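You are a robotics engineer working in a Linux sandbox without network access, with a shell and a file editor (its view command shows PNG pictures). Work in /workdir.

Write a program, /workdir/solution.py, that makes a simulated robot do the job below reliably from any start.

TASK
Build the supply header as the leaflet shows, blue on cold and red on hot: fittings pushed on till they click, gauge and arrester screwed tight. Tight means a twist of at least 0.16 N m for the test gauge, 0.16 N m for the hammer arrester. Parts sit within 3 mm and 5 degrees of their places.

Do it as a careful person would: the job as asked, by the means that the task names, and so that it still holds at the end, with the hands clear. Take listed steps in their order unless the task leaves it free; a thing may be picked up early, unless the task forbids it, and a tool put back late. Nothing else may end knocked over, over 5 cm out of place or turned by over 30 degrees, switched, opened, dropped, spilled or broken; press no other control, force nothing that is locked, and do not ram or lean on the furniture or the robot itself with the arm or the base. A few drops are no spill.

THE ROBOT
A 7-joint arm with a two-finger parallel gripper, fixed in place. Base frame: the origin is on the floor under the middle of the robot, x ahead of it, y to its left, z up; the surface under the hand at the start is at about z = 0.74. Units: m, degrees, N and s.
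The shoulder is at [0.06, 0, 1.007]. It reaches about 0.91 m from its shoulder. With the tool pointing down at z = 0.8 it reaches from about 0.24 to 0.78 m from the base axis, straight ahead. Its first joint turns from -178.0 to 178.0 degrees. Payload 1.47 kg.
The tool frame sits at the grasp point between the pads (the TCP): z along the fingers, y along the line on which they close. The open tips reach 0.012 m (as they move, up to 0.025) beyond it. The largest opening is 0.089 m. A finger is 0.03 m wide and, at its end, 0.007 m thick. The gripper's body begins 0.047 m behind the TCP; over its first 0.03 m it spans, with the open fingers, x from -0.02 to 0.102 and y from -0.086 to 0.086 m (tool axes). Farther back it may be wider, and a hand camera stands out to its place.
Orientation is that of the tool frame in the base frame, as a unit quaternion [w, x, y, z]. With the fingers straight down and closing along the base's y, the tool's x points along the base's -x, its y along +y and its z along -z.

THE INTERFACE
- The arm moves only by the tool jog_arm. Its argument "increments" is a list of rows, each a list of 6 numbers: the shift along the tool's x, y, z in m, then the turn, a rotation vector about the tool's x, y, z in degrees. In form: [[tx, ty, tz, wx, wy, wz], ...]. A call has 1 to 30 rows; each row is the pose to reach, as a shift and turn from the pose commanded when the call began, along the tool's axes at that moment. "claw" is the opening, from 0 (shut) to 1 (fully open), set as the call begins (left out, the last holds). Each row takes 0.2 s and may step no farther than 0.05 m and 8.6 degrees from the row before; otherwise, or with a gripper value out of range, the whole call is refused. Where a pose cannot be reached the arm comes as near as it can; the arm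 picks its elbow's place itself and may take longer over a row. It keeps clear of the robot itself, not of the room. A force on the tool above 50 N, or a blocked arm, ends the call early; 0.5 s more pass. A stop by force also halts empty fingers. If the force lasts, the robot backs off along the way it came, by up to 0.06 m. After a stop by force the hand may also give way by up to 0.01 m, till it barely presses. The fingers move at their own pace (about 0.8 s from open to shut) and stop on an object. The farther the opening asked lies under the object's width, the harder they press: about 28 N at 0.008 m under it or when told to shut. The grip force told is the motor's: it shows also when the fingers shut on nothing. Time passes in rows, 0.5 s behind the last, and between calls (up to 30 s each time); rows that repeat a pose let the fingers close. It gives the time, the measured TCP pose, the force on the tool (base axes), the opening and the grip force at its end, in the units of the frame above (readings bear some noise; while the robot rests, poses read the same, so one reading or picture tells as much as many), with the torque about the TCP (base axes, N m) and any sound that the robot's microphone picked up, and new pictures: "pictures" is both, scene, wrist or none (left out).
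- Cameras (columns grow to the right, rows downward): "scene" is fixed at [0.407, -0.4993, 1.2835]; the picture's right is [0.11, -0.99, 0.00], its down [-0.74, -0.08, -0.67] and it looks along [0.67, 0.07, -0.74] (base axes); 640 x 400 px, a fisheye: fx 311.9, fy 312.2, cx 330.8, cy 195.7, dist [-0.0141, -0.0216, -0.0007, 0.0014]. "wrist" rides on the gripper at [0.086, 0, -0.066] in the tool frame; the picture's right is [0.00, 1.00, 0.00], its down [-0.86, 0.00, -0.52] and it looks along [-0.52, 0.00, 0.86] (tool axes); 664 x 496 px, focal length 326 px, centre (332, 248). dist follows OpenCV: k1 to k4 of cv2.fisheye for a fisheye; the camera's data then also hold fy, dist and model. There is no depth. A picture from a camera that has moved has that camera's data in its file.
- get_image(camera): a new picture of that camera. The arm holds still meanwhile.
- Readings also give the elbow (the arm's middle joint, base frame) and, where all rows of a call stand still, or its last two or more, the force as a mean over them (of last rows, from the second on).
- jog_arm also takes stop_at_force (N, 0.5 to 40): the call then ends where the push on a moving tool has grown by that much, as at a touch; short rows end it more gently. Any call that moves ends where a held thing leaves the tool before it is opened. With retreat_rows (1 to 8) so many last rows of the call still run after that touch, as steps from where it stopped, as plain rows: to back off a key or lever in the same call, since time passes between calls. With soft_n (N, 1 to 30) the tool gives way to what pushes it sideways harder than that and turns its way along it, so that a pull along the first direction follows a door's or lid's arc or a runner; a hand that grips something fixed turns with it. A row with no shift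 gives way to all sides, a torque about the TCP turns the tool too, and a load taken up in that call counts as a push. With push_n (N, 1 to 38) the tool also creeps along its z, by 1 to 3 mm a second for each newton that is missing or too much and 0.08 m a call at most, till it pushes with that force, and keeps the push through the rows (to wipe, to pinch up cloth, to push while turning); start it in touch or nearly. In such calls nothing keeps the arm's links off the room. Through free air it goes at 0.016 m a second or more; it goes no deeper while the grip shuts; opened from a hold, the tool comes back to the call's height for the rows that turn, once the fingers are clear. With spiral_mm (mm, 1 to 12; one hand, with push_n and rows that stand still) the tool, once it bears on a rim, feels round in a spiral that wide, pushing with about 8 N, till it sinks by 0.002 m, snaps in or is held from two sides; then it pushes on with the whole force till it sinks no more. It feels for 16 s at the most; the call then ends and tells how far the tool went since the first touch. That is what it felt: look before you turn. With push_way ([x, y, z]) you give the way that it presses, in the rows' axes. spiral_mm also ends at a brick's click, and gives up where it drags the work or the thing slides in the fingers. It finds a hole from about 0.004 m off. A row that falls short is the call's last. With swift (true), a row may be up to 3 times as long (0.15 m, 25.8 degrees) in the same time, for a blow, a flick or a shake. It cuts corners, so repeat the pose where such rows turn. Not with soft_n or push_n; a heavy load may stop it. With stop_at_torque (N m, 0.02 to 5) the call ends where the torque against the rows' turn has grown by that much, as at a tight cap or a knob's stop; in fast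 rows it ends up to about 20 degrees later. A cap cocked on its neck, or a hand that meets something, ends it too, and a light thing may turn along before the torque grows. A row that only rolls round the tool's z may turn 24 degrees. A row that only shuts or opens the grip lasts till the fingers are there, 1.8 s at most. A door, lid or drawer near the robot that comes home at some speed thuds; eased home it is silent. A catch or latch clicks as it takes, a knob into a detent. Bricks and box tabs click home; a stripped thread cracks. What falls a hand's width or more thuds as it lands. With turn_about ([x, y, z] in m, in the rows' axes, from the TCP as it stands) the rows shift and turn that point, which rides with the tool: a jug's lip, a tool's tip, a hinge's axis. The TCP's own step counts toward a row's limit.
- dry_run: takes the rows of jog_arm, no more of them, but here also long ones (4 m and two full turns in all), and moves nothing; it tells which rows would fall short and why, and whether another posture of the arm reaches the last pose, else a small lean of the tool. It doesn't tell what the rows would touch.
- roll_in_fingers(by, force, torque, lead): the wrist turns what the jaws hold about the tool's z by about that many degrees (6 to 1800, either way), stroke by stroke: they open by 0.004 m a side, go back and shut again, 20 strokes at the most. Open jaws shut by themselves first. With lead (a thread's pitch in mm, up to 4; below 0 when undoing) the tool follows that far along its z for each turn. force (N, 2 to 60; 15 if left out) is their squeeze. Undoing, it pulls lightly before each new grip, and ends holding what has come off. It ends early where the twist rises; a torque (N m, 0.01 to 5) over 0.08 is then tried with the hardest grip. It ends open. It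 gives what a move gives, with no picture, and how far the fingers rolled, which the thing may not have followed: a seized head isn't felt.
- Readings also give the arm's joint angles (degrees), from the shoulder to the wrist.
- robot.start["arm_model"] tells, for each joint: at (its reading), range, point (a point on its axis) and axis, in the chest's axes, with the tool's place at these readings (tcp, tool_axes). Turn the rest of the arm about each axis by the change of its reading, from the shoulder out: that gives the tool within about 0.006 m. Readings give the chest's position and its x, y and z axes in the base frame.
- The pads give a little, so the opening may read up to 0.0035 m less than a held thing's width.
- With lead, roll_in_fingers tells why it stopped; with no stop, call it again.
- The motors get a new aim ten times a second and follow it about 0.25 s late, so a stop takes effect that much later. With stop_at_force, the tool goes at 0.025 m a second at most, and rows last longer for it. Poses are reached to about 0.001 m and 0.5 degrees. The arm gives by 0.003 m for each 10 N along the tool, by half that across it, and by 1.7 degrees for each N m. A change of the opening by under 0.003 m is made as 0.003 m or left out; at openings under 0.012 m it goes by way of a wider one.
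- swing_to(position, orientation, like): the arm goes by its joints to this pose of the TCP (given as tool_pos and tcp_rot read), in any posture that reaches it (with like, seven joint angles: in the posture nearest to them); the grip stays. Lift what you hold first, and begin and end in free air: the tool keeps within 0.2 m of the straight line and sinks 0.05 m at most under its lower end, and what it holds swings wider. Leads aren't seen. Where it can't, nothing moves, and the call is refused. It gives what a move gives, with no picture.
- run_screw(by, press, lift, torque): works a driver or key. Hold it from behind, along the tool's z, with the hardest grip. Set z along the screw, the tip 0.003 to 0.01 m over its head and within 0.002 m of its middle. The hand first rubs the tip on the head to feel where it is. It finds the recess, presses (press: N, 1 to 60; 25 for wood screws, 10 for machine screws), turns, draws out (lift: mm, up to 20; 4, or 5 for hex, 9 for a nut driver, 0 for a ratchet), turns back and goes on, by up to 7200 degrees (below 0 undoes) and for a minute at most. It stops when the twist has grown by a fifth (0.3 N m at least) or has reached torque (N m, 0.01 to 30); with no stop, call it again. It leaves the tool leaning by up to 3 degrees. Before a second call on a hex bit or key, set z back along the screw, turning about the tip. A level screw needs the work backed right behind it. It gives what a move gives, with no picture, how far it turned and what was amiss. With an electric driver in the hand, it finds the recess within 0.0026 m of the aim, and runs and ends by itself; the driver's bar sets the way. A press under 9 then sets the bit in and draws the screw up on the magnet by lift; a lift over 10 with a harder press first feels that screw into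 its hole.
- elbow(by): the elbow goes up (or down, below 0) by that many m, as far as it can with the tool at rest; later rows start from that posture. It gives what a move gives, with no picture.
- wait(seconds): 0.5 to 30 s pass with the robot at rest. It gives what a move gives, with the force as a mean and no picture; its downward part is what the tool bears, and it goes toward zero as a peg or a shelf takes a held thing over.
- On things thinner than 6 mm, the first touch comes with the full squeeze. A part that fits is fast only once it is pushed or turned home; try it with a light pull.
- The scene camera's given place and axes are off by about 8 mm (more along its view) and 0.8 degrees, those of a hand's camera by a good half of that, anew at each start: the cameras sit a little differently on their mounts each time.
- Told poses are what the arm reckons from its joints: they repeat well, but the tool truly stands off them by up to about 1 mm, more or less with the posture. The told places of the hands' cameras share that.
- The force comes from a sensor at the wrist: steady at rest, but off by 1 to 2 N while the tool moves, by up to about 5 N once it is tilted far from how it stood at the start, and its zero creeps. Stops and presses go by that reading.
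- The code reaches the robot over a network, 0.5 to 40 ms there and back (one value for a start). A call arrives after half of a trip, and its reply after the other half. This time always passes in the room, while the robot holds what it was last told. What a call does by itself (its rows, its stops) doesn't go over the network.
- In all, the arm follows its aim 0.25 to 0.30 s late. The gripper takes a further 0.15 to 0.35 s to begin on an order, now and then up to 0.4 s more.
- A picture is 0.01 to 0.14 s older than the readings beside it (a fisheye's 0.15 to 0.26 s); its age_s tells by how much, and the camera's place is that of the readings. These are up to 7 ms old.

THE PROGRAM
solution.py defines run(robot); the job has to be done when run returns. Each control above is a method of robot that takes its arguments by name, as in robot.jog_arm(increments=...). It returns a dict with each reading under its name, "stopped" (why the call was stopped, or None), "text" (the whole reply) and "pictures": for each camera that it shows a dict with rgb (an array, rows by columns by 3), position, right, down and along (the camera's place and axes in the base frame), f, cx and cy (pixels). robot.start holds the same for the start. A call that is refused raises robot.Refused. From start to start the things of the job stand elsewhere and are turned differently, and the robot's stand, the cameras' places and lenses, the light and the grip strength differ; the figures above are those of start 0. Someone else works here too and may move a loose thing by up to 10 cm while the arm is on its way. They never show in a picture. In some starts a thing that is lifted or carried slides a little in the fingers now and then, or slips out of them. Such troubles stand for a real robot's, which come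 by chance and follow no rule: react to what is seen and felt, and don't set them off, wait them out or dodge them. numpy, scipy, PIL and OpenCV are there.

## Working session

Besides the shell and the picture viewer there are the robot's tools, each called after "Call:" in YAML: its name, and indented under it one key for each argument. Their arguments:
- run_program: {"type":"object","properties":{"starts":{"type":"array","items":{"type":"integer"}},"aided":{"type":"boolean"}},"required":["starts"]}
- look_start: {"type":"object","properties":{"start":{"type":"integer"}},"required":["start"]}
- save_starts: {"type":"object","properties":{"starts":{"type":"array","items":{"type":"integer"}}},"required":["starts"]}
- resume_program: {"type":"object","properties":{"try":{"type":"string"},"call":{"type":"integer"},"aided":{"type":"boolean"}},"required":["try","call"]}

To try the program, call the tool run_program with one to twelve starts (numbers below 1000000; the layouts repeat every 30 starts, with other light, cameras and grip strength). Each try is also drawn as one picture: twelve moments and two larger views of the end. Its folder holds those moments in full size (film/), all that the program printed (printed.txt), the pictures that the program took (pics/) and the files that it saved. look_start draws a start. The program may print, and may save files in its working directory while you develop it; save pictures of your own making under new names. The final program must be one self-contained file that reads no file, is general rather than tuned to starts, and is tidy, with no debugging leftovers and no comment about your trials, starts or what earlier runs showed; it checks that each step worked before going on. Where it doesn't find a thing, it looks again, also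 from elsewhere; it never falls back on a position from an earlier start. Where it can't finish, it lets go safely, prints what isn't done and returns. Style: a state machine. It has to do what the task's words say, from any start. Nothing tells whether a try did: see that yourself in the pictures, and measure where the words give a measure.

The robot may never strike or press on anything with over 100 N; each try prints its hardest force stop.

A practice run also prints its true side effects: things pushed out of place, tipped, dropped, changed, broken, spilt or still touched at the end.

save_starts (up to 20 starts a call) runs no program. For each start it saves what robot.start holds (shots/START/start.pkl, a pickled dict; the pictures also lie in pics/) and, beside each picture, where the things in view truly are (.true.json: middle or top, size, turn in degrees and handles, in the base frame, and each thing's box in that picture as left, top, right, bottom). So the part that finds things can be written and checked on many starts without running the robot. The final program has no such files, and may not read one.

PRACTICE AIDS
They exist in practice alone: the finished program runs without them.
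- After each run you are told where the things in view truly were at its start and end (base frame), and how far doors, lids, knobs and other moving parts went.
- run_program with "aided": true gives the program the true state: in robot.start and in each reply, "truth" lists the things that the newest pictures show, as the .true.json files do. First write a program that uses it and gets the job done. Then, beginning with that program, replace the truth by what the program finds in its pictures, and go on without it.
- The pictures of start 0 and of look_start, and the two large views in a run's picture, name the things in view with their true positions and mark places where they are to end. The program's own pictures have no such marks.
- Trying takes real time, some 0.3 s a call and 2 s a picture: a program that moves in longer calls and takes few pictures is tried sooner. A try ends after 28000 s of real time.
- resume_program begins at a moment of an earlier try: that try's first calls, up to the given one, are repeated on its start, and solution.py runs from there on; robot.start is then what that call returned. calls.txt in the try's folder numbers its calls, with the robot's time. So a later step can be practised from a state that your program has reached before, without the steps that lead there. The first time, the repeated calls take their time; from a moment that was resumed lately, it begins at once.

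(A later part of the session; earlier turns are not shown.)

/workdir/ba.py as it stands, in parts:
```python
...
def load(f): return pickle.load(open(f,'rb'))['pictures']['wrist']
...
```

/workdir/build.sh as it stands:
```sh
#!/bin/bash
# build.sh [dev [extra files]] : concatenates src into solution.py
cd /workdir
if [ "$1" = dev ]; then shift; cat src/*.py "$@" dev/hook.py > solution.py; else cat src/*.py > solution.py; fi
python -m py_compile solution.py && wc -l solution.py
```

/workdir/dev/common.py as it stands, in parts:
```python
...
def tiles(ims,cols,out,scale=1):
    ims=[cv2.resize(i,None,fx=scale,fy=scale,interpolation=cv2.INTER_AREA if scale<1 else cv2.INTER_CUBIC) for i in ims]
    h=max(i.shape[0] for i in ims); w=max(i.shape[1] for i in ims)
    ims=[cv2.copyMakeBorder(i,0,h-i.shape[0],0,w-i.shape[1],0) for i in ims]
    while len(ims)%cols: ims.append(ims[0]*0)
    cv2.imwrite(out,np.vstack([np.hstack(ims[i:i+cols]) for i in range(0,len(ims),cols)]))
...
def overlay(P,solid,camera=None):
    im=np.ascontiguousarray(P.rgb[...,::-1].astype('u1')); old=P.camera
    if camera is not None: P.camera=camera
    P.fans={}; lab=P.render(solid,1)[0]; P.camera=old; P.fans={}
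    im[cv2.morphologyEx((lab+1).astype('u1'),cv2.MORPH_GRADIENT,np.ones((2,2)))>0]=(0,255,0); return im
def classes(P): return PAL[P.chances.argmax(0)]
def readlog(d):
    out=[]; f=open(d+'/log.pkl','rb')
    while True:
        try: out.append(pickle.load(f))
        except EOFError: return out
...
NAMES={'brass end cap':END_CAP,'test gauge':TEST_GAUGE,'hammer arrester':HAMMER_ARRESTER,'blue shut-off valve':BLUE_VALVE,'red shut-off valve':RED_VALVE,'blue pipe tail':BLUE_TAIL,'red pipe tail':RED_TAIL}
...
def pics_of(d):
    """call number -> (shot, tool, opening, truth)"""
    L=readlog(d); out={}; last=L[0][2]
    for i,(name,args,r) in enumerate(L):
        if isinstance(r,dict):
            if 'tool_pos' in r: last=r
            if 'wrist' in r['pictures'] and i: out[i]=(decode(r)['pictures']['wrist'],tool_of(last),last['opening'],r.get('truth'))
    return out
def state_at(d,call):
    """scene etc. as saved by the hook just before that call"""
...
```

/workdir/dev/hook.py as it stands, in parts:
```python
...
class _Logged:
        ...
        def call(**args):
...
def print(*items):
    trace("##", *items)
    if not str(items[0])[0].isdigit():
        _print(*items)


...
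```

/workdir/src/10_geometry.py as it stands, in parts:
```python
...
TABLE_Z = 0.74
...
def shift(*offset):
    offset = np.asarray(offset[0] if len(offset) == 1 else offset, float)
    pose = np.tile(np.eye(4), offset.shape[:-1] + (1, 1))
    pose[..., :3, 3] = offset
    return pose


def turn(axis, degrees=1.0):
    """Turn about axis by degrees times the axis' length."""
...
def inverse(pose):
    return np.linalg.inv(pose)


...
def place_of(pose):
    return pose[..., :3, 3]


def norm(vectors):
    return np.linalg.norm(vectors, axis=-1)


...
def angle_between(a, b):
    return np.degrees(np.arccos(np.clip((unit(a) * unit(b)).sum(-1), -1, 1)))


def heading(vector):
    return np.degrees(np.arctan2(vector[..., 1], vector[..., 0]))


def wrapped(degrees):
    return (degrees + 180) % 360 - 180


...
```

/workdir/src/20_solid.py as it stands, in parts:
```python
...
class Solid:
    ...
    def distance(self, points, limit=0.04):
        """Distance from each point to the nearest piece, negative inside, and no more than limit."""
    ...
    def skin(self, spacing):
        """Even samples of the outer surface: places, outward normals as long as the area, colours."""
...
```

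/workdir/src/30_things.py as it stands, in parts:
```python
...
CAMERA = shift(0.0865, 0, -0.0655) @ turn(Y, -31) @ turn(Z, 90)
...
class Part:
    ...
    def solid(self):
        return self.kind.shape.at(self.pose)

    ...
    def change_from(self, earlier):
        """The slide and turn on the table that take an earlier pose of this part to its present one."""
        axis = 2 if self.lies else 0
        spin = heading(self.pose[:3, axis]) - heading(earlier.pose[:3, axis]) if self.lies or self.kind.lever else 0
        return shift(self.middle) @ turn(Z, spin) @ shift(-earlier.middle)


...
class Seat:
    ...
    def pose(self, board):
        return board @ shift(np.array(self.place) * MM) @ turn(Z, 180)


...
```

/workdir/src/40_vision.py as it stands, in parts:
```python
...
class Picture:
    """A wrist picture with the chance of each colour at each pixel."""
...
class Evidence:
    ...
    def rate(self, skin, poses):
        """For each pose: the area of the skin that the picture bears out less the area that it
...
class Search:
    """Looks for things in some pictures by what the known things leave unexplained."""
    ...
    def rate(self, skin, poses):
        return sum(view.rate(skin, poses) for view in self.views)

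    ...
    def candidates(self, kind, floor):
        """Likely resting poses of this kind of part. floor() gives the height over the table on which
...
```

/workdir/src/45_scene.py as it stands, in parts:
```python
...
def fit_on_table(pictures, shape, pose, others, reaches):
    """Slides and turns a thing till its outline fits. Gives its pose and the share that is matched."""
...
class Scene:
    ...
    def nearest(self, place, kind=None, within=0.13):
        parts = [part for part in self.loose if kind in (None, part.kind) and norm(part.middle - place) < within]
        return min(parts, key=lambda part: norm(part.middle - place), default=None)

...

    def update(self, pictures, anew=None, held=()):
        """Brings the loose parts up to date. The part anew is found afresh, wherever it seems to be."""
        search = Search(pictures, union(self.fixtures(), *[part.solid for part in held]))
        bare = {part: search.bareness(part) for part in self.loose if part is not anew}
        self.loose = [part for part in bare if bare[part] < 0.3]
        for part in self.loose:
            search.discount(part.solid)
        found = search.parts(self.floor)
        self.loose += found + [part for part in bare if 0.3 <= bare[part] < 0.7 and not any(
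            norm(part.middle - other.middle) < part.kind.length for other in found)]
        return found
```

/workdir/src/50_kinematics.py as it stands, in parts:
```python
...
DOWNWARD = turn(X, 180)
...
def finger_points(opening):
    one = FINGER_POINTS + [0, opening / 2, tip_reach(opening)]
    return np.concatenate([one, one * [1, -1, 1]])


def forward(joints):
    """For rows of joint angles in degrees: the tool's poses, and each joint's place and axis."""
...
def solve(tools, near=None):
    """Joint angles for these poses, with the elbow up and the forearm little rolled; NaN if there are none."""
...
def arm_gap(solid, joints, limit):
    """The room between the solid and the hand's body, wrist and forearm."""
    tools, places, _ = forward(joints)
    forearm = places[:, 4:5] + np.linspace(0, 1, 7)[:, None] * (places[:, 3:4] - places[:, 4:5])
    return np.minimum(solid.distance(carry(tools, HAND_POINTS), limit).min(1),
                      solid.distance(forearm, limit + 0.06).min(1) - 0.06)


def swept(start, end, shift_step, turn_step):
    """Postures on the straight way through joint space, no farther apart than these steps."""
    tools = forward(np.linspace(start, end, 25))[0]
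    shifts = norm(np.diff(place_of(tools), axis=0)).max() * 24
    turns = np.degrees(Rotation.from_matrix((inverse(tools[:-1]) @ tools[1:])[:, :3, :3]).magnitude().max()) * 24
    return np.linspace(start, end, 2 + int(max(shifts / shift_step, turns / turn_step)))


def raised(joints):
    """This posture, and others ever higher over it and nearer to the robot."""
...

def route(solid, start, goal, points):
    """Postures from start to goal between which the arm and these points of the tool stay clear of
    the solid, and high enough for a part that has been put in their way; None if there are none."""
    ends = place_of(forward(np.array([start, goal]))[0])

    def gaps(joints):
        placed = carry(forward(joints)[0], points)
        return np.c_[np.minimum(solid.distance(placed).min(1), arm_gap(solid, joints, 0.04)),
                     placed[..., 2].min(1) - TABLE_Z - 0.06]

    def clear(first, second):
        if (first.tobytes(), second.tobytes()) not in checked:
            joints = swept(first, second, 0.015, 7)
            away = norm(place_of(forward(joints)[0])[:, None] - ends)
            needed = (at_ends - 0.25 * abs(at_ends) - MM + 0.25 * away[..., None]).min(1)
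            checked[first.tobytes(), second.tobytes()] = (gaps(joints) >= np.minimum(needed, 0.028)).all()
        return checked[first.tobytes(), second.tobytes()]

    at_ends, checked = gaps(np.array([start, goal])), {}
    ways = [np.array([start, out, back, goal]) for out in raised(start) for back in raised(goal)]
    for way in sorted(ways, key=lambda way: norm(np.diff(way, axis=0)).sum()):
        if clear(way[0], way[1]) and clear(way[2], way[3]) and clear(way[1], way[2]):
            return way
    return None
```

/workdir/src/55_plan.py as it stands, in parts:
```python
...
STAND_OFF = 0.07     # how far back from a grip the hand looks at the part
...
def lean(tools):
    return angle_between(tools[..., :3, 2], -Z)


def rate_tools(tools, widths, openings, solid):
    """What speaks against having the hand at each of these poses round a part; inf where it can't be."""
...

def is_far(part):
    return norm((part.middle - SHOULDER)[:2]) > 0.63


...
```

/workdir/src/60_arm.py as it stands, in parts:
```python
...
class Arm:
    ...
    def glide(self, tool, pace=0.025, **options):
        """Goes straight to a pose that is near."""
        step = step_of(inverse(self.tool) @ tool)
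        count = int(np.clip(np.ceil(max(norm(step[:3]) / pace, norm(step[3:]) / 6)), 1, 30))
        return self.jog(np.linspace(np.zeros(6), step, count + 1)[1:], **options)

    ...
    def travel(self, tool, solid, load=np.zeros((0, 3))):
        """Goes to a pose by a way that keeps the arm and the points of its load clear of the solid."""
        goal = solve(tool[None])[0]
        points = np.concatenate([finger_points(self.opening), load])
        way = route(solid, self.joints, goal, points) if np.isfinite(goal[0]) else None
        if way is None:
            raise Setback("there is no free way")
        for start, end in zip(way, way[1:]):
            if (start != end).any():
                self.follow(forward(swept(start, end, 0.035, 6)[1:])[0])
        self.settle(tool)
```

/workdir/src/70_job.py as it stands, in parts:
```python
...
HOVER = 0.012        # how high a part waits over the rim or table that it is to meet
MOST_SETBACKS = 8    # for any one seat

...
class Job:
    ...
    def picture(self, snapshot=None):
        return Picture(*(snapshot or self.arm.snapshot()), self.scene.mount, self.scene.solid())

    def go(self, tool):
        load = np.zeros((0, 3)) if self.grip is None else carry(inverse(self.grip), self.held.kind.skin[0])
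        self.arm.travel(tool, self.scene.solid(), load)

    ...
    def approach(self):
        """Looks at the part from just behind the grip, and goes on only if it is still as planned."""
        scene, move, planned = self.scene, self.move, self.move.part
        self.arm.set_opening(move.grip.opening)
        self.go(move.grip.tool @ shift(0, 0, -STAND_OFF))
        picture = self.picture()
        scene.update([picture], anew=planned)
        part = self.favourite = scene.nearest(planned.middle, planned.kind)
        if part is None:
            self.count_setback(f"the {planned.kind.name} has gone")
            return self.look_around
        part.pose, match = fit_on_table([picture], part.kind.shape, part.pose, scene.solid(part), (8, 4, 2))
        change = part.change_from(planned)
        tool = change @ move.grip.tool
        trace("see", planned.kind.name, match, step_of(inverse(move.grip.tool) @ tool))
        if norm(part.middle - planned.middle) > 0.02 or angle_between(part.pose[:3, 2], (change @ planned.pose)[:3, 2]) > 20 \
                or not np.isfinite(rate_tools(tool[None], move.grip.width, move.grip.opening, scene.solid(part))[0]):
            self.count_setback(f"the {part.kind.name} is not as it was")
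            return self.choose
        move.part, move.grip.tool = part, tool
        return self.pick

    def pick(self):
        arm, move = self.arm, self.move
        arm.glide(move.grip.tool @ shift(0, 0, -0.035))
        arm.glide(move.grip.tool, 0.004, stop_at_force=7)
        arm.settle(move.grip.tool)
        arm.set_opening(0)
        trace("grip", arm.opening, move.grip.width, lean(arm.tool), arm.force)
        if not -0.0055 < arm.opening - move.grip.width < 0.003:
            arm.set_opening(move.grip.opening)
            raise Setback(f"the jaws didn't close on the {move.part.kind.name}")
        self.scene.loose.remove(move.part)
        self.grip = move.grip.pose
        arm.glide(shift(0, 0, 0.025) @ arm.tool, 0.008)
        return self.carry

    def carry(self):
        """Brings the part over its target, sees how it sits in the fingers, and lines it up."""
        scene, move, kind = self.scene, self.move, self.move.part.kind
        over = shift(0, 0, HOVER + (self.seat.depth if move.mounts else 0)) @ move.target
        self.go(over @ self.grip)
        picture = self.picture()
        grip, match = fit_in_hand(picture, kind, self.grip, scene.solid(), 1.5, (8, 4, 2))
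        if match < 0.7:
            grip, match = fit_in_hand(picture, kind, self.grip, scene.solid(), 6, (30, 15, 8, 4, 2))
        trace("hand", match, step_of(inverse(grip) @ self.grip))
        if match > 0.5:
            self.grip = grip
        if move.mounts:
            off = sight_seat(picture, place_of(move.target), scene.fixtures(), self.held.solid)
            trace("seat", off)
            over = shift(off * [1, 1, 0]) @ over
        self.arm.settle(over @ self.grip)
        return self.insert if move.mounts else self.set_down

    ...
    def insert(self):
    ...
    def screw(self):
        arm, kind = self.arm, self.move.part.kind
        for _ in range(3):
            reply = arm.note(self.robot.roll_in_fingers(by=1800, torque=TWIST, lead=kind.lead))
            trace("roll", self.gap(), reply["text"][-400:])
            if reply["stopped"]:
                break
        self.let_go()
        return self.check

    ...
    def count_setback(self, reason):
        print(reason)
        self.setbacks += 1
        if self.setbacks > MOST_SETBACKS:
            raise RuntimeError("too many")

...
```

View /workdir/tmp/a.png

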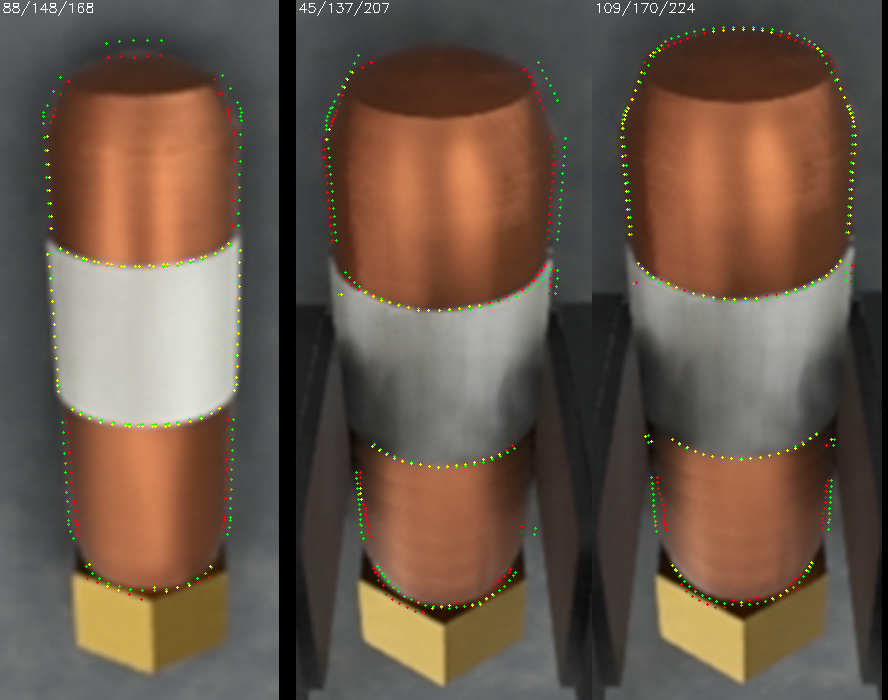

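```bash
cd /workdir; export OMP_NUM_THREADS=1 OPENBLAS_NUM_THREADS=1; python - <<'E'
s=open('src/55_plan.py').read()
s=s.replace('''def is_far(part):''','''def looking_pose(move, solid):
    """A pose just behind the grip from which the camera looks down on the part steeply, if it can."""
    pads = move.grip.tool @ shift(0, 0, 0.015)
    tools = pads @ turn(Y, [0, -15, -30, -45]) @ shift(0, 0, -0.015 - STAND_OFF)
    slant = angle_between(place_of(tools @ CAMERA) - move.part.middle, Z)
    costs = rate_tools(tools, move.grip.opening, move.grip.opening, solid) + np.maximum(slant - 35, 0) / 10
    return tools[(costs + [0, 0.3, 0.6, 0.9]).argmin()]


def is_far(part):''')
open('src/55_plan.py','w').write(s)
s=open('src/70_job.py').read()
s=s.replace("        self.go(move.grip.tool @ shift(0, 0, -STAND_OFF))\n","        self.go(looking_pose(move, scene.solid()))\n")
s=s.replace("        arm.glide(move.grip.tool @ shift(0, 0, -0.035))\n","        arm.glide(move.grip.tool @ shift(0, 0, -STAND_OFF))\n")
s=s.replace("        if match > 0.5:\n            self.grip = grip\n","")
s=s.replace('''            over = shift(off * [1, 1, 0]) @ over
''','')
open('src/70_job.py','w').write(s)
E
python - <<'E'
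import sys; sys.path.insert(0,'/workdir/dev')
from common import *
T=turn(Y,0)@DOWNWARD
for a in (0,-15,-30): print(a, place_of(T@turn(Y,a)@shift(0,0,-0.085)@CAMERA))
E
./build.sh dev
```

```text
0 [0.0865 0.     0.1505]
-15 [0.1225 0.     0.123 ]
-30 [0.1502 0.     0.0871]
1567 solution.py
```

```bash
cd /workdir; sed -i 's/turn(Y, \[0, -15, -30, -45\])/turn(Y, [0, 15, 30, 45])/' src/55_plan.py; ./build.sh dev
```

```text
1567 solution.py
```

Call:
run_program:
  starts: [0]
  aided: true

```text
start 0: the program crashed; ended at 450 s after 364 calls; force stops 0; side effects: none; picture: runs/016_start0/film.png
truly, at the start (base frame, m): blue shut-off valve middle [0.736, -0.012, 0.751], turned 30.0 degrees; blue pipe tail middle [0.7, 0.24, 0.785], turned -90.0 degrees; brass end cap middle [0.42, 0.005, 0.754], turned -61.0 degrees; blue shut-off valve middle [0.677, 0.35, 0.751], turned -73.0 degrees; blue pipe tail middle [0.7, 0.19, 0.785], turned -90.0 degrees; brass end cap middle [0.499, 0.188, 0.754], turned -77.0 degrees; brass end cap middle [0.538, 0.355, 0.754], turned 24.0 degrees; test gauge middle [0.722, -0.093, 0.764], turned -108.0 degrees; red shut-off valve middle [0.744, -0.211, 0.751], turned -104.0 degrees; red pipe tail middle [0.7, -0.46, 0.785], turned -90.0 degrees; brass end cap middle [0.413, -0.105, 0.754], turned -75.0 degrees; red shut-off valve middle [0.594, -0.412, 0.751], turned 21.0 degrees; red pipe tail middle [0.7, -0.41, 0.785], turned -90.0 degrees; brass end cap middle [0.648, -0.524, 0.754], turned 95.0 degrees; brass end cap middle [0.747, -0.294, 0.754], turned 60.0 degrees; hammer arrester middle [0.411, -0.504, 0.754], turned 40.0 degrees
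truly, at the end (base frame, m): blue shut-off valve middle [0.736, -0.012, 0.751], turned 30.0 degrees; blue pipe tail middle [0.7, 0.24, 0.785], turned -90.0 degrees; brass end cap middle [0.42, 0.005, 0.754], turned -61.0 degrees; blue shut-off valve middle [0.677, 0.35, 0.751], turned -73.0 degrees; blue pipe tail middle [0.7, 0.19, 0.785], turned -90.0 degrees; brass end cap middle [0.499, 0.188, 0.754], turned -77.0 degrees; brass end cap middle [0.538, 0.355, 0.754], turned 24.0 degrees; test gauge middle [0.722, -0.093, 0.764], turned -108.0 degrees; red shut-off valve middle [0.744, -0.211, 0.751], turned -104.0 degrees; red pipe tail middle [0.7, -0.46, 0.785], turned -90.0 degrees; brass end cap middle [0.413, -0.105, 0.754], turned -75.0 degrees; red shut-off valve middle [0.594, -0.412, 0.751], turned 21.0 degrees; red pipe tail middle [0.7, -0.41, 0.785], turned -90.0 degrees; brass end cap middle [0.648, -0.524, 0.754], turned 95.0 degrees; brass end cap middle [0.747, -0.294, 0.754], turned 60.0 degrees; hammer arrester middle [0.348, -0.409, 0.791], turned 139.0 degrees
found 16 parts
the hammer arrester has gone
the hammer arrester has gone
the hammer arrester has gone
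the hammer arrester has gone
the hammer arrester has gone
the hammer arrester has gone
the hammer arrester has gone
the hammer arrester has gone
the hammer arrester has gone
Traceback (most recent call last):
  File "solution.py", line 1567, in run
    _run(_robot)
    ~~~~^^^^^^^^
  File "solution.py", line 1485, in run
    state = state()
  File "solution.py", line 1342, in approach
    self.count_setback(f"the {planned.kind.name} has gone")
    ~~~~~~~~~~~~~~~~~~^^^^^^^^^^^^^^^^^^^^^^^^^^^^^^^^^^^^^
  File "solution.py", line 1474, in count_setback
    raise RuntimeError("too many")
RuntimeError: too many
```

```bash
cd /workdir; cat $(ls -d runs/*/ | tail -1)trace.txt | cut -c1-520
```

```text
[49] ## found 16 parts
[55] see hammer arrester 0.52 [1.2, -0.4, 0.0, -0.0, 0.0, -0.7]
[61] grip 28.5mm 29.0mm 0.26 [-0.2, 0.8, 1.3]
[68] hand 0.48 [-4.5, -0.2, 4.2, -0.0, -1.9, -0.0]
[72] down True [0.1, -0.9, 0.2] [0.1, 0.1, -0.2]
[80] see hammer arrester 0.58 [-0.6, -2.5, 0.4, -0.4, 0.0, -0.6]
[86] grip 28.5mm 29.0mm 29.65 [0.4, -0.4, -0.4]
[93] hand 0.29 [-4.9, 0.0, 4.0, 0.0, -2.1, -0.0]
[97] down True [-0.2, -0.0, 1.4] [-0.8, -0.1, -0.1]
[107] ## the hammer arrester has gone
[140] ## the hammer arrester has gone
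[173] ## the hammer arrester has gone
[204] ## the hammer arrester has gone
[235] ## the hammer arrester has gone
[268] ## the hammer arrester has gone
[300] ## the hammer arrester has gone
[333] ## the hammer arrester has gone
[364] ## the hammer arrester has gone
```

```bash
cd /workdir/dev; export OMP_NUM_THREADS=1 OPENBLAS_NUM_THREADS=1; cat > v1.py <<'E'
# v1.py run call... : picture + classes + candidates of the kind being fetched
from common import *
d=sorted(glob.glob(f'/workdir/runs/{sys.argv[1]}*'))[0]; P=pics_of(d); ims=[]
for i in map(int,sys.argv[2:]):
    st=state_at(d,i); sc=st.scene; k=st.move.part.kind
    p=Picture(*P[i][:3],sc.mount,sc.solid()); ims+=[overlay(p,sc.solid()),classes(p)]
    se=Search([p],sc.solid(st.move.part))
    print(i,k.name,st.move.part.middle,se.rate(k.fine_skin,st.move.part.pose[None]).ravel()/(k.length*k.radius))
    for c in se.candidates(k,sc.floor): print('  ',c.middle,round(c.tilt),se.rate(c.kind.fine_skin,c.pose[None]).ravel()/(k.length*k.radius))
tiles(ims,2,'../tmp/a.png',0.8)
E
python v1.py 016 107
```

```text
107 hammer arrester [ 0.3492 -0.4096  0.791 ] [0.3344 0.6115]
   [ 0.333  -0.39    0.7545] 90 [0.2904 1.0246]
```

View /workdir/tmp/a.png

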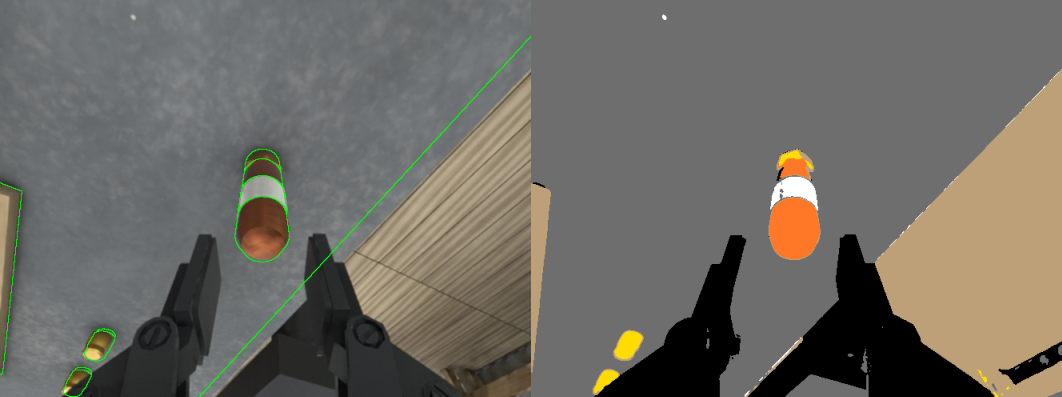

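```bash
cd /workdir; python - <<'E'
s=open('src/70_job.py').read()
a=s.index("        picture = self.picture()\n        scene.update([picture], anew=planned)")
b=s.index("        change = part.change_from(planned)")
s=s[:a]+'''        picture, part = self.picture(), move.part
        planned = Part(part.kind, part.pose)
        match = scene.refine(picture, part)
        scene.update([picture], anew=part if match < 0.35 else None)
        if part not in scene.loose:
            part = scene.nearest(planned.middle, planned.kind)
            if part is None:
                self.count_setback(f"the {planned.kind.name} has gone")
                return self.look_around
            match = scene.refine(picture, part)
        self.favourite = part
'''+s[b:]
s=s.replace("        scene, move, planned = self.scene, self.move, self.move.part\n","        scene, move = self.scene, self.move\n")
s=s.replace("MOST_SETBACKS = 8","MOST_SETBACKS = 2")
open('src/70_job.py','w').write(s)
s=open('src/45_scene.py').read()
s=s.replace('''    def update(self''','''    def refine(self, picture, part):
        """Fits a loose part to its outline in a picture. Gives the share that is matched."""
        part.pose, match = fit_on_table([picture], part.kind.shape, part.pose, self.solid(part), (14, 8, 4, 2))
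        return match

    def update(self''')
open('src/45_scene.py','w').write(s)
E
./build.sh dev
```

```text
1576 solution.py
```

Call:
run_program:
  starts: [0]
  aided: true

```text
start 0: the program crashed; ended at 737 s after 363 calls; force stops 0; side effects: mf valve blue1 is still touched; picture: runs/017_start0/film.png
truly, at the start (base frame, m): blue shut-off valve middle [0.736, -0.012, 0.751], turned 30.0 degrees; blue pipe tail middle [0.7, 0.24, 0.785], turned -90.0 degrees; brass end cap middle [0.42, 0.005, 0.754], turned -61.0 degrees; blue shut-off valve middle [0.677, 0.35, 0.751], turned -73.0 degrees; blue pipe tail middle [0.7, 0.19, 0.785], turned -90.0 degrees; brass end cap middle [0.499, 0.188, 0.754], turned -77.0 degrees; brass end cap middle [0.538, 0.355, 0.754], turned 24.0 degrees; test gauge middle [0.722, -0.093, 0.764], turned -108.0 degrees; red shut-off valve middle [0.744, -0.211, 0.751], turned -104.0 degrees; red pipe tail middle [0.7, -0.46, 0.785], turned -90.0 degrees; brass end cap middle [0.413, -0.105, 0.754], turned -75.0 degrees; red shut-off valve middle [0.594, -0.412, 0.751], turned 21.0 degrees; red pipe tail middle [0.7, -0.41, 0.785], turned -90.0 degrees; brass end cap middle [0.648, -0.524, 0.754], turned 95.0 degrees; brass end cap middle [0.747, -0.294, 0.754], turned 60.0 degrees; hammer arrester middle [0.411, -0.504, 0.754], turned 40.0 degrees
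truly, at the end (base frame, m): blue shut-off valve middle [0.643, 0.006, 0.833], turned -95.0 degrees; blue pipe tail middle [0.7, 0.24, 0.785], turned -90.0 degrees; brass end cap middle [0.57, -0.075, 0.816], turned -128.0 degrees; blue shut-off valve middle [0.395, 0.371, 0.796], turned 106.0 degrees; blue pipe tail middle [0.7, 0.19, 0.785], turned -90.0 degrees; brass end cap middle [0.499, 0.188, 0.754], turned -77.0 degrees; brass end cap middle [0.538, 0.355, 0.754], turned 24.0 degrees; test gauge middle [0.65, -0.23, 0.826], turned -102.0 degrees; red shut-off valve middle [0.744, -0.211, 0.751], turned -104.0 degrees; red pipe tail middle [0.7, -0.46, 0.785], turned -90.0 degrees; brass end cap middle [0.413, -0.105, 0.754], turned -75.0 degrees; red shut-off valve middle [0.594, -0.412, 0.751], turned 21.0 degrees; red pipe tail middle [0.7, -0.41, 0.785], turned -90.0 degrees; brass end cap middle [0.648, -0.524, 0.754], turned 95.0 degrees; brass end cap middle [0.65, -0.145, 0.816], turned 35.0 degrees; hammer arrester middle [0.57, 0.01, 0.853], turned -126.0 degrees
found 16 parts
there is no free way
Traceback (most recent call last):
  File "solution.py", line 1576, in run
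    _run(_robot)
    ~~~~^^^^^^^^
  File "solution.py", line 1494, in run
    state = state()
  File "solution.py", line 1486, in recover
    raise RuntimeError("recover")
RuntimeError: recover
```

```bash
cd /workdir; cat $(ls -d runs/*/ | tail -1)trace.txt | cut -c1-520 | tail -n +9
```

```text
[99] down True [0.2, 0.4, 0.8] [-1.0, -0.1, 0.2]
[109] see hammer arrester 0.50 [0.1, -0.6, 0.0, -0.0, -0.0, 0.0]
[113] grip 28.5mm 29.0mm 0.16 [0.2, -0.2, -0.4]
[120] hand 0.47 [-3.7, -0.0, 6.5, -0.0, 1.3, -0.0]
[120] seat [0.0, 0.0, 0.0]
[125] touch 12.6mm [0.0, -0.2, -1.7]
[126] spiral 9.9mm None [-0.0001, 0.0, -0.0003] [2.9, 1.4, 4.1]
[127] roll 5.9mm .8726]
tcp_rot: [-0.001, -0.164, 0.986, -0.005]
wrist_force: [0.0, -0.4, 0.0]
mean force: [-0.24, -0.38, -0.68]
ft_torque: [0.08, 0.0, -0.01]
opening: 0.0425
grasp_force: 0.1
joint angles: [15.0, 14.3, -14.4, 115.8, 3.8, 50.4, 159.6]
elbow: [0.1811, 0.0189, 1.278]
chest position: [-0.0, 0.0001, 1.007]
chest axes: [[1.0, 0.0, 0.0], [0.0, 1.0, 0.0], [0.0, 0.0, 1.0]]
fingers rolled: 1060.0
strokes: 7
[128] roll 4.3mm [-0.1, -0.5, 0.0]
mean force: [-0.13, -0.45, -0.03]
ft_torque: [0.09, -0.02, -0.01]
opening: 0.0425
grasp_force: 0.2
joint angles: [-1.0, 13.7, 2.4, 116.5, -1.2, 49.4, -3.1]
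elbow: [0.1801, 0.0002, 1.279]
chest position: [-0.0, 0.0001, 1.007]
chest axes: [[1.0, 0.0, 0.0], [0.0, 1.0, 0.0], [0.0, 0.0, 1.0]]
fingers rolled: 363.0
strokes: 5
stopped: the twist at the wrist rose to the torque asked for
[131] check 0.60 [-1.4, 0.8, 0.0, 0.0, 0.0, 0.0]
[131] ## 1: hammer arrester is on
[138] see test gauge 0.34 [1.1, 0.5, 0.0, -0.0, 0.0, -0.0]
[144] grip 49.9mm 50.0mm 0.16 [0.1, -0.5, 0.0]
[152] hand 0.43 [-2.1, 0.4, 2.0, 0.0, 2.2, 0.0]
[152] seat [0.0, 0.0, 0.0]
[157] touch 6.8mm [0.6, -1.4, -1.1]
[158] roll 2.0mm 516]
tcp_rot: [-0.001, 0.137, 0.991, 0.002]
wrist_force: [-0.1, -0.6, -0.3]
mean force: [-0.24, -0.57, -0.33]
ft_torque: [0.1, -0.01, -0.02]
opening: 0.0741
grasp_force: 0.1
joint angles: [4.2, 44.1, -36.2, 80.9, 27.4, 64.2, 159.3]
elbow: [0.2959, -0.0139, 1.1878]
chest position: [-0.0, 0.0001, 1.007]
chest axes: [[1.0, 0.0, 0.0], [0.0, 1.0, 0.0], [0.0, 0.0, 1.0]]
fingers rolled: 1080.0
strokes: 7
[159] roll 1.2mm : [0.1, -0.8, -0.3]
mean force: [0.15, -0.7, -0.29]
ft_torque: [0.13, 0.03, -0.02]
opening: 0.0735
grasp_force: 0.1
joint angles: [-4.0, 41.3, -24.2, 80.8, 18.0, 62.3, 97.5]
elbow: [0.287, -0.0368, 1.196]
chest position: [-0.0, 0.0001, 1.007]
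chest axes: [[1.0, 0.0, 0.0], [0.0, 1.0, 0.0], [0.0, 0.0, 1.0]]
fingers rolled: 309.0
strokes: 4
stopped: the twist at the wrist rose to the torque asked for
[162] check 0.36 [0.7, -0.4, 0.0, 0.0, 0.0, 0.0]
[162] ## 2: test gauge is on
[169] see end cap 0.38 [-0.3, 0.2, -0.1, -0.0, 0.0, 0.0]
[175] grip 26.0mm 26.0mm 15.34 [0.2, -1.0, 0.3]
[182] hand 0.90 [-0.9, -0.4, 1.3, 0.0, -0.9, -0.0]
[182] seat [0.0, 0.0, -0.0]
[187] touch 1.0mm [0.5, -0.5, 0.5]
[195] top 1.0mm 0.0mm [0.3, -0.6, 0.7]
[196] push 0.7mm [-0.8, 0.1, 15.9] 0
[197] push -0.3mm [-1.0, 0.3, 26.8] 1
[199] check 0.83 [0.0, -0.0, 0.0, 0.0, 0.0, 0.0]
[199] ## 3: end cap is on
[207] see end cap 0.51 [2.0, 0.9, 0.0, 0.0, -0.0, 0.0]
[213] grip 23.9mm 26.0mm 0.32 [0.2, -0.4, 0.2]
[221] hand 0.79 [-1.4, 0.0, 1.3, 0.0, -0.6, -0.0]
[221] seat [0.7, 0.4, -0.0]
[226] touch 17.1mm [1.2, -0.8, -1.3]
[227] spiral 1.3mm stopped in row 3: it sank and bears again, or is held from two sides; the commanded pose is now the measured one [0.001, 0.0003, 0.0] [0.1, 0.0, 0.7]
[235] top 0.9mm 0.0mm [0.2, -0.4, 0.0]
[236] push 0.7mm [-1.5, 0.1, 17.5] 0
[237] push 0.5mm [-1.7, 0.0, 26.8] 0
[238] push -0.3mm [-0.6, -0.5, 37.2] 1
[240] check 0.69 [-0.0, 0.5, 0.0, 0.0, 0.0, 0.0]
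[240] ## 4: end cap is on
[247] see blue valve 0.54 [0.1, -0.7, 0.0, -0.0, 0.0, -0.6]
[253] grip 40.3mm 40.0mm 0.16 [0.3, -0.3, -0.2]
[259] hand 0.47 [-1.7, 1.0, 3.2, 0.1, 2.4, -0.0]
[260] down True [0.4, -0.6, 0.6] [0.6, -0.6, 0.2]
[268] see blue valve 0.42 [-0.0, 0.5, 0.0, 0.3, 0.0, 0.5]
[271] grip 40.9mm 40.0mm 30.03 [0.0, -0.2, 1.9]
[278] hand 0.47 [-1.7, 1.7, 5.7, 3.9, 10.8, -2.8]
[282] down True [0.2, 0.2, 0.6] [-0.4, -0.3, 0.3]
[291] see blue valve 0.59 [0.6, -0.5, 0.0, 0.0, -0.0, 0.5]
[297] grip 26.0mm 26.0mm 0.32 [1.0, -0.2, 0.0]
[305] hand 0.45 [0.1, 0.1, 0.0, -0.0, -0.1, 8.7]
[305] seat [-1.3, 0.0, 0.0]
[310] touch 7.2mm [1.0, -1.1, -1.1]
[311] spiral 1.5mm stopped in row 3: it sank and bears again, or is held from two sides; the commanded pose is now the measured one [0.0009, 0.0002, 0.0] [-0.6, -0.8, 0.7]
[319] top 0.6mm 0.0mm [0.5, -0.4, 0.6]
[320] push -0.4mm [-2.6, -0.2, 16.2] 1
[322] check 0.76 [-0.9, 0.4, 0.0, 0.0, 0.0, 0.0]
[322] ## 5: blue valve is on
[331] see blue valve 0.32 [0.5, 0.4, -0.3, -0.9, -0.0, -1.6]
[337] grip 40.9mm 40.0mm 30.54 [-0.5, -0.4, 0.4]
[345] hand 0.51 [-1.8, 1.7, 3.3, 1.4, 5.4, -0.9]
[349] down True [-0.3, 0.0, 1.0] [-0.5, -1.3, 0.2]
[356] see blue valve 0.64 [0.3, -0.6, 0.0, 0.0, 0.0, -4.9]
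[362] grip 40.3mm 40.0mm 0.16 [-0.1, -0.6, 0.3]
[363] ## there is no free way
```

```bash
cd /workdir/dev; export OMP_NUM_THREADS=1 OPENBLAS_NUM_THREADS=1; cat > v2.py <<'E'
# v2.py run : believed vs true pose of the part being handled at each picture
from common import *
d=sorted(glob.glob(f'/workdir/runs/{sys.argv[1]}*'))[0]; P=pics_of(d)
for i in P:
    st=state_at(d,i)
    if not st or not st.move or not P[i][3]: continue
    k=st.move.part.kind; held=st.grip is not None
    part=Part(k,P[i][1]@inverse(st.grip)) if held else st.move.part if st.move.part in st.scene.loose else Part(k,st.move.target)
    c=carry(part.pose,np.array([[k.lever/2,0,k.length/2]]))[0]
    t=min((t for t in P[i][3] if NAMES.get(t['name']) is k),key=lambda t:norm(c-t['centre']))
    yaw=round(wrapped(t['yaw']-90-heading(part.pose[:3,2 if part.lies else 0])),1) if k.lever or part.lies else ''
    print(i,k.name,'held' if held else 'loose' if part is st.move.part else 'mounted',((t['centre']-c)*1000).round(1),'tilt',t['tilt'],round(part.tilt,1),'yaw',yaw)
E
python v2.py 017; cat > t8.py <<'E'
from common import *
d='../runs/017_start0'; st=state_at(d,356); L=readlog(d); sc=st.scene; m=st.move; sc.loose.remove(m.part)
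q=np.array(L[363][2]['joint angles']); T=shift(0,0,.03)@m.target@m.grip.pose; g=solve(T[None])[0]; print(q,g,lean(T))
pts=np.r_[finger_points(0.04),carry(inverse(m.grip.pose),m.part.kind.skin[0])]
solid=sc.solid()
def gaps(joints):
    placed = carry(forward(joints)[0], pts)
    return np.c_[solid.distance(placed).min(1), arm_gap(solid, joints, 0.04),placed[..., 2].min(1) - TABLE_Z - 0.06]
print(gaps(swept(g,raised(g)[3],0.015,7)))
E
python t8.py
```

```text
57 hammer arrester loose [ 1.1 -1.  -0.5] tilt 90 90.0 yaw 1.0
70 hammer arrester held [-1.   0.2  0.7] tilt 90 89.9 yaw 0.0
82 hammer arrester loose [-3.3 -1.1 -0.5] tilt 90 90.0 yaw -0.2
95 hammer arrester held [ 0.2  0.2 -0.9] tilt 0 0.6 yaw 
109 hammer arrester loose [0.3 0.4 0. ] tilt 0 0.0 yaw 
120 hammer arrester held [-0.2 -0.3 -3.6] tilt 1 0.3 yaw 
131 hammer arrester mounted [ 1.  -0.5 -0. ] tilt 0 0.0 yaw 
138 test gauge loose [ 1.4 -0.8  0. ] tilt 0 0.0 yaw 
152 test gauge held [ 0.6 -0.1  0.1] tilt 0 0.1 yaw 
162 test gauge mounted [ 0.7 -0.6 -0. ] tilt 0 0.0 yaw 
169 end cap loose [0. 0. 0.] tilt 0 0.0 yaw 
182 end cap held [-0.1 -0.7  0. ] tilt 1 0.3 yaw 
199 end cap mounted [ 0.8 -0.6 -0. ] tilt 0 0.0 yaw 
207 end cap loose [ 1.5 -1.   0. ] tilt 0 0.0 yaw 
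221 end cap held [-0.5  0.6 -0. ] tilt 0 0.4 yaw 
240 end cap mounted [ 0.9 -0.5 -0. ] tilt 0 0.0 yaw 
247 blue valve loose [ 1.   0.3 -0.7] tilt 90 90.0 yaw 0.0
259 blue valve held [-0.2 -1.2 -0.7] tilt 90 90.0 yaw 0.0
268 blue valve loose [-0.7 -0.5 -0.7] tilt 90 90.0 yaw 0.0
278 blue valve held [ 0.8  0.3 -1.1] tilt 1 0.2 yaw -0.2
291 blue valve loose [0.4 0.  0. ] tilt 0 0.0 yaw -1.0
305 blue valve held [-0.7 -0.1 -0.3] tilt 2 0.3 yaw -5.3
322 blue valve mounted [ 1.   0.4 -0. ] tilt 0 0.0 yaw -5.1
331 blue valve loose [ 1.4 -0.4 -0.7] tilt 90 90.0 yaw 0.5
345 blue valve held [ 0.5 -0.5 -0. ] tilt 1 0.5 yaw -0.9
356 blue valve loose [ 0.  -0.1  0. ] tilt 0 0.0 yaw 0.0
[-11.2  40.3  65.  117.9 -47.1  53.3 -30. ] [-6.8034 27.3785  0.     95.9013 -0.     56.7203 83.1241] 0.0
[[0.0124 0.04   0.0319]
 [0.0256 0.04   0.0451]
 [0.0388 0.04   0.0583]
 [0.04   0.04   0.0716]
 [0.04   0.04   0.085 ]
 [0.04   0.04   0.0984]
 [0.04   0.04   0.1119]]
```

```bash
cd /workdir; python - <<'E'
import pickle
s=pickle.load(open('shots/0/start.pkl','rb')); print([j['range'] for j in s['arm_model']['joints']] if 'joints' in s['arm_model'] else s['arm_model'])
s=open('src/60_arm.py').read()
s=s.replace('''        goal = solve(tool[None])[0]
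''','''        start, goal = solve(np.array([self.tool, tool]))
        if not abs(start[6] - self.joints[6]) < 120:
            start = self.joints
''').replace("route(solid, self.joints, goal, points)","route(solid, start, goal, points)")
open('src/60_arm.py','w').write(s)
s=open('src/70_job.py').read()
s=s.replace('reply["text"][-400:]','reply["fingers rolled"], reply["stopped"]')
open('src/70_job.py','w').write(s)
E
./build.sh dev; ls -la --time-style=full-iso runs/017_start0 | head -12
```

```text
{'at': [-97.08, -46.03, 54.42, 116.34, 35.93, 93.9, 129.8], 'range': [[-175.0, 175.0], [-116.0, 118.0], [-175.0, 175.0], [-3.0, 181.0], [-175.0, 175.0], [-95.0, 178.0], [-175.0, 175.0]], 'point': [[0.06, 0.0, 0.0], [0.06, 0.0, 0.0], [0.086, 0.2093, 0.2034], [0.1257, 0.1829, 0.2254], [0.3769, -0.047, 0.311], [0.3769, -0.047, 0.311], [0.4256, -0.1053, 0.214]], 'axis': [[0.0, 0.0, 1.0], [0.9924, -0.1233, 0.0], [0.0887, 0.7142, 0.6943], [0.647, 0.4887, -0.5853], [0.6393, -0.766, 0.0671], [0.7677, 0.6408, 0.0002], [-0.0004, 0.0008, -1.0]], 'slides': [False, False, False, False, False, False, False], 'tcp': [0.4255, -0.1052, 0.0642], 'tool_axes': [[-1.0, -0.0008, 0.0004], [-0.0008, 1.0, 0.0008], [-0.0004, 0.0008, -1.0]]}
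1578 solution.py
total 17588
drwxr-xr-x  4 agent agent     4096 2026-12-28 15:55:15.409221855 +0000 .
drwxr-xr-x 45 agent agent     4096 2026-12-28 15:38:12.637267787 +0000 ..
-rw-r--r--  1 agent agent     7183 1970-01-01 00:00:00.000000000 +0000 calls.txt
drwxr-xr-x  2 agent agent     4096 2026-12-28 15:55:15.373221857 +0000 film
-rw-r--r--  1 agent agent  1531528 1970-01-01 00:00:00.000000000 +0000 film.png
-rw-r--r--  1 agent agent 16177160 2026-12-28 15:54:30.615833343 +0000 log.pkl
drwxr-xr-x  2 agent agent     4096 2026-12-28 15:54:16.173496064 +0000 pics
-rw-r--r--  1 agent agent      522 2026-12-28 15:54:30.869223855 +0000 printed.txt
-rw-r--r--  1 agent agent    76553 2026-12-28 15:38:12.642937722 +0000 solution.py
-rw-r--r--  1 agent agent   180261 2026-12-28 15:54:15.517224545 +0000 states.pkl
-rw-r--r--  1 agent agent     5116 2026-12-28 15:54:30.869223855 +0000 trace.txt
```

Call:
run_program:
  starts: [1,2]
  aided: true

```text
start 1: the program ran to its end; ended at 1477 s after 858 calls; force stops 0; side effects: none; picture: runs/018_start1/film.png
truly, at the start (base frame, m): blue shut-off valve middle [0.513, 0.326, 0.751], turned -92.0 degrees; blue pipe tail middle [0.7, 0.49, 0.785], turned -90.0 degrees; brass end cap middle [0.465, 0.123, 0.754], turned -153.0 degrees; blue shut-off valve middle [0.464, 0.259, 0.751], turned -65.0 degrees; blue pipe tail middle [0.7, 0.44, 0.785], turned -90.0 degrees; brass end cap middle [0.568, 0.435, 0.754], turned -45.0 degrees; brass end cap middle [0.583, 0.522, 0.754], turned 175.0 degrees; test gauge middle [0.647, 0.443, 0.764], turned 18.0 degrees; red shut-off valve middle [0.554, -0.059, 0.751], turned 63.0 degrees; red pipe tail middle [0.7, -0.21, 0.785], turned -90.0 degrees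; brass end cap middle [0.709, -0.042, 0.754], turned -154.0 degrees; red shut-off valve middle [0.42, -0.054, 0.751], turned 166.0 degrees; red pipe tail middle [0.7, -0.16, 0.785], turned -90.0 degrees; brass end cap middle [0.597, -0.196, 0.754], turned 47.0 degrees; brass end cap middle [0.452, -0.178, 0.754], turned -147.0 degrees; hammer arrester middle [0.796, -0.099, 0.754], turned 27.0 degrees
truly, at the end (base frame, m): blue shut-off valve middle [0.643, 0.255, 0.833], turned -92.0 degrees; blue pipe tail middle [0.65, 0.18, 0.884], turned -114.0 degrees; brass end cap middle [0.57, 0.175, 0.816], turned -157.0 degrees; blue shut-off valve middle [0.643, 0.181, 0.833], turned -94.0 degrees; blue pipe tail middle [0.65, 0.255, 0.884], turned -97.0 degrees; brass end cap middle [0.65, 0.255, 0.918], turned -36.0 degrees; brass end cap middle [0.65, 0.18, 0.918], turned 139.0 degrees; test gauge middle [0.65, 0.02, 0.826], turned -4.0 degrees; red shut-off valve middle [0.563, 0.025, 0.833], turned -93.0 degrees; red pipe tail middle [0.57, 0.1, 0.884], turned -70.0 degrees; brass end cap middle [0.65, 0.105, 0.816], turned -98.0 degrees; red shut-off valve middle [0.563, 0.1, 0.833], turned -86.0 degrees; red pipe tail middle [0.57, 0.025, 0.884], turned -34.0 degrees; brass end cap middle [0.57, 0.025, 0.918], turned 67.0 degrees; brass end cap middle [0.57, 0.1, 0.918], turned -113.0 degrees; hammer arrester middle [0.57, 0.26, 0.853], turned -128.0 degrees
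found 16 parts
the header is built

start 2: the program crashed; ended at 703 s after 324 calls; force stops 0; side effects: none; picture: runs/018_start2/film.png
truly, at the start (base frame, m): blue shut-off valve middle [0.772, 0.162, 0.751], turned -114.0 degrees; blue pipe tail middle [0.7, 0.34, 0.785], turned -90.0 degrees; brass end cap middle [0.753, 0.076, 0.754], turned -155.0 degrees; blue shut-off valve middle [0.776, 0.405, 0.751], turned -115.0 degrees; blue pipe tail middle [0.7, 0.29, 0.785], turned -90.0 degrees; brass end cap middle [0.531, 0.377, 0.754], turned 1.0 degrees; brass end cap middle [0.647, 0.199, 0.754], turned 108.0 degrees; test gauge middle [0.536, 0.457, 0.764], turned 12.0 degrees; red shut-off valve middle [0.622, -0.327, 0.751], turned 144.0 degrees; red pipe tail middle [0.7, -0.36, 0.785], turned -90.0 degrees; brass end cap middle [0.404, 0.015, 0.754], turned -147.0 degrees; red shut-off valve middle [0.542, -0.225, 0.751], turned 113.0 degrees; red pipe tail middle [0.7, -0.31, 0.785], turned -90.0 degrees; brass end cap middle [0.619, -0.245, 0.754], turned 137.0 degrees; brass end cap middle [0.753, -0.089, 0.754], turned -176.0 degrees
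truly, at the end (base frame, m): blue shut-off valve middle [0.643, 0.105, 0.833], turned -91.0 degrees; blue pipe tail middle [0.7, 0.34, 0.785], turned -90.0 degrees; blue shut-off valve middle [0.79, 0.395, 0.751], turned -124.0 degrees; brass end cap middle [0.531, 0.377, 0.754], turned 1.0 degrees; brass end cap middle [0.647, 0.199, 0.754], turned 108.0 degrees; test gauge middle [0.65, -0.13, 0.826], turned -42.0 degrees; red shut-off valve middle [0.622, -0.327, 0.751], turned 144.0 degrees; red pipe tail middle [0.7, -0.36, 0.785], turned -90.0 degrees; red pipe tail middle [0.7, -0.31, 0.785], turned -90.0 degrees; brass end cap middle [0.619, -0.245, 0.754], turned 137.0 degrees; brass end cap middle [0.65, -0.045, 0.816], turned -111.0 degrees
found 16 parts
the jaws didn't close on the blue valve
Traceback (most recent call last):
  File "solution.py", line 1578, in run
    _run(_robot)
    ~~~~^^^^^^^^
  File "solution.py", line 1496, in run
    state = state()
  File "solution.py", line 1488, in recover
    raise RuntimeError("recover")
RuntimeError: recover
```

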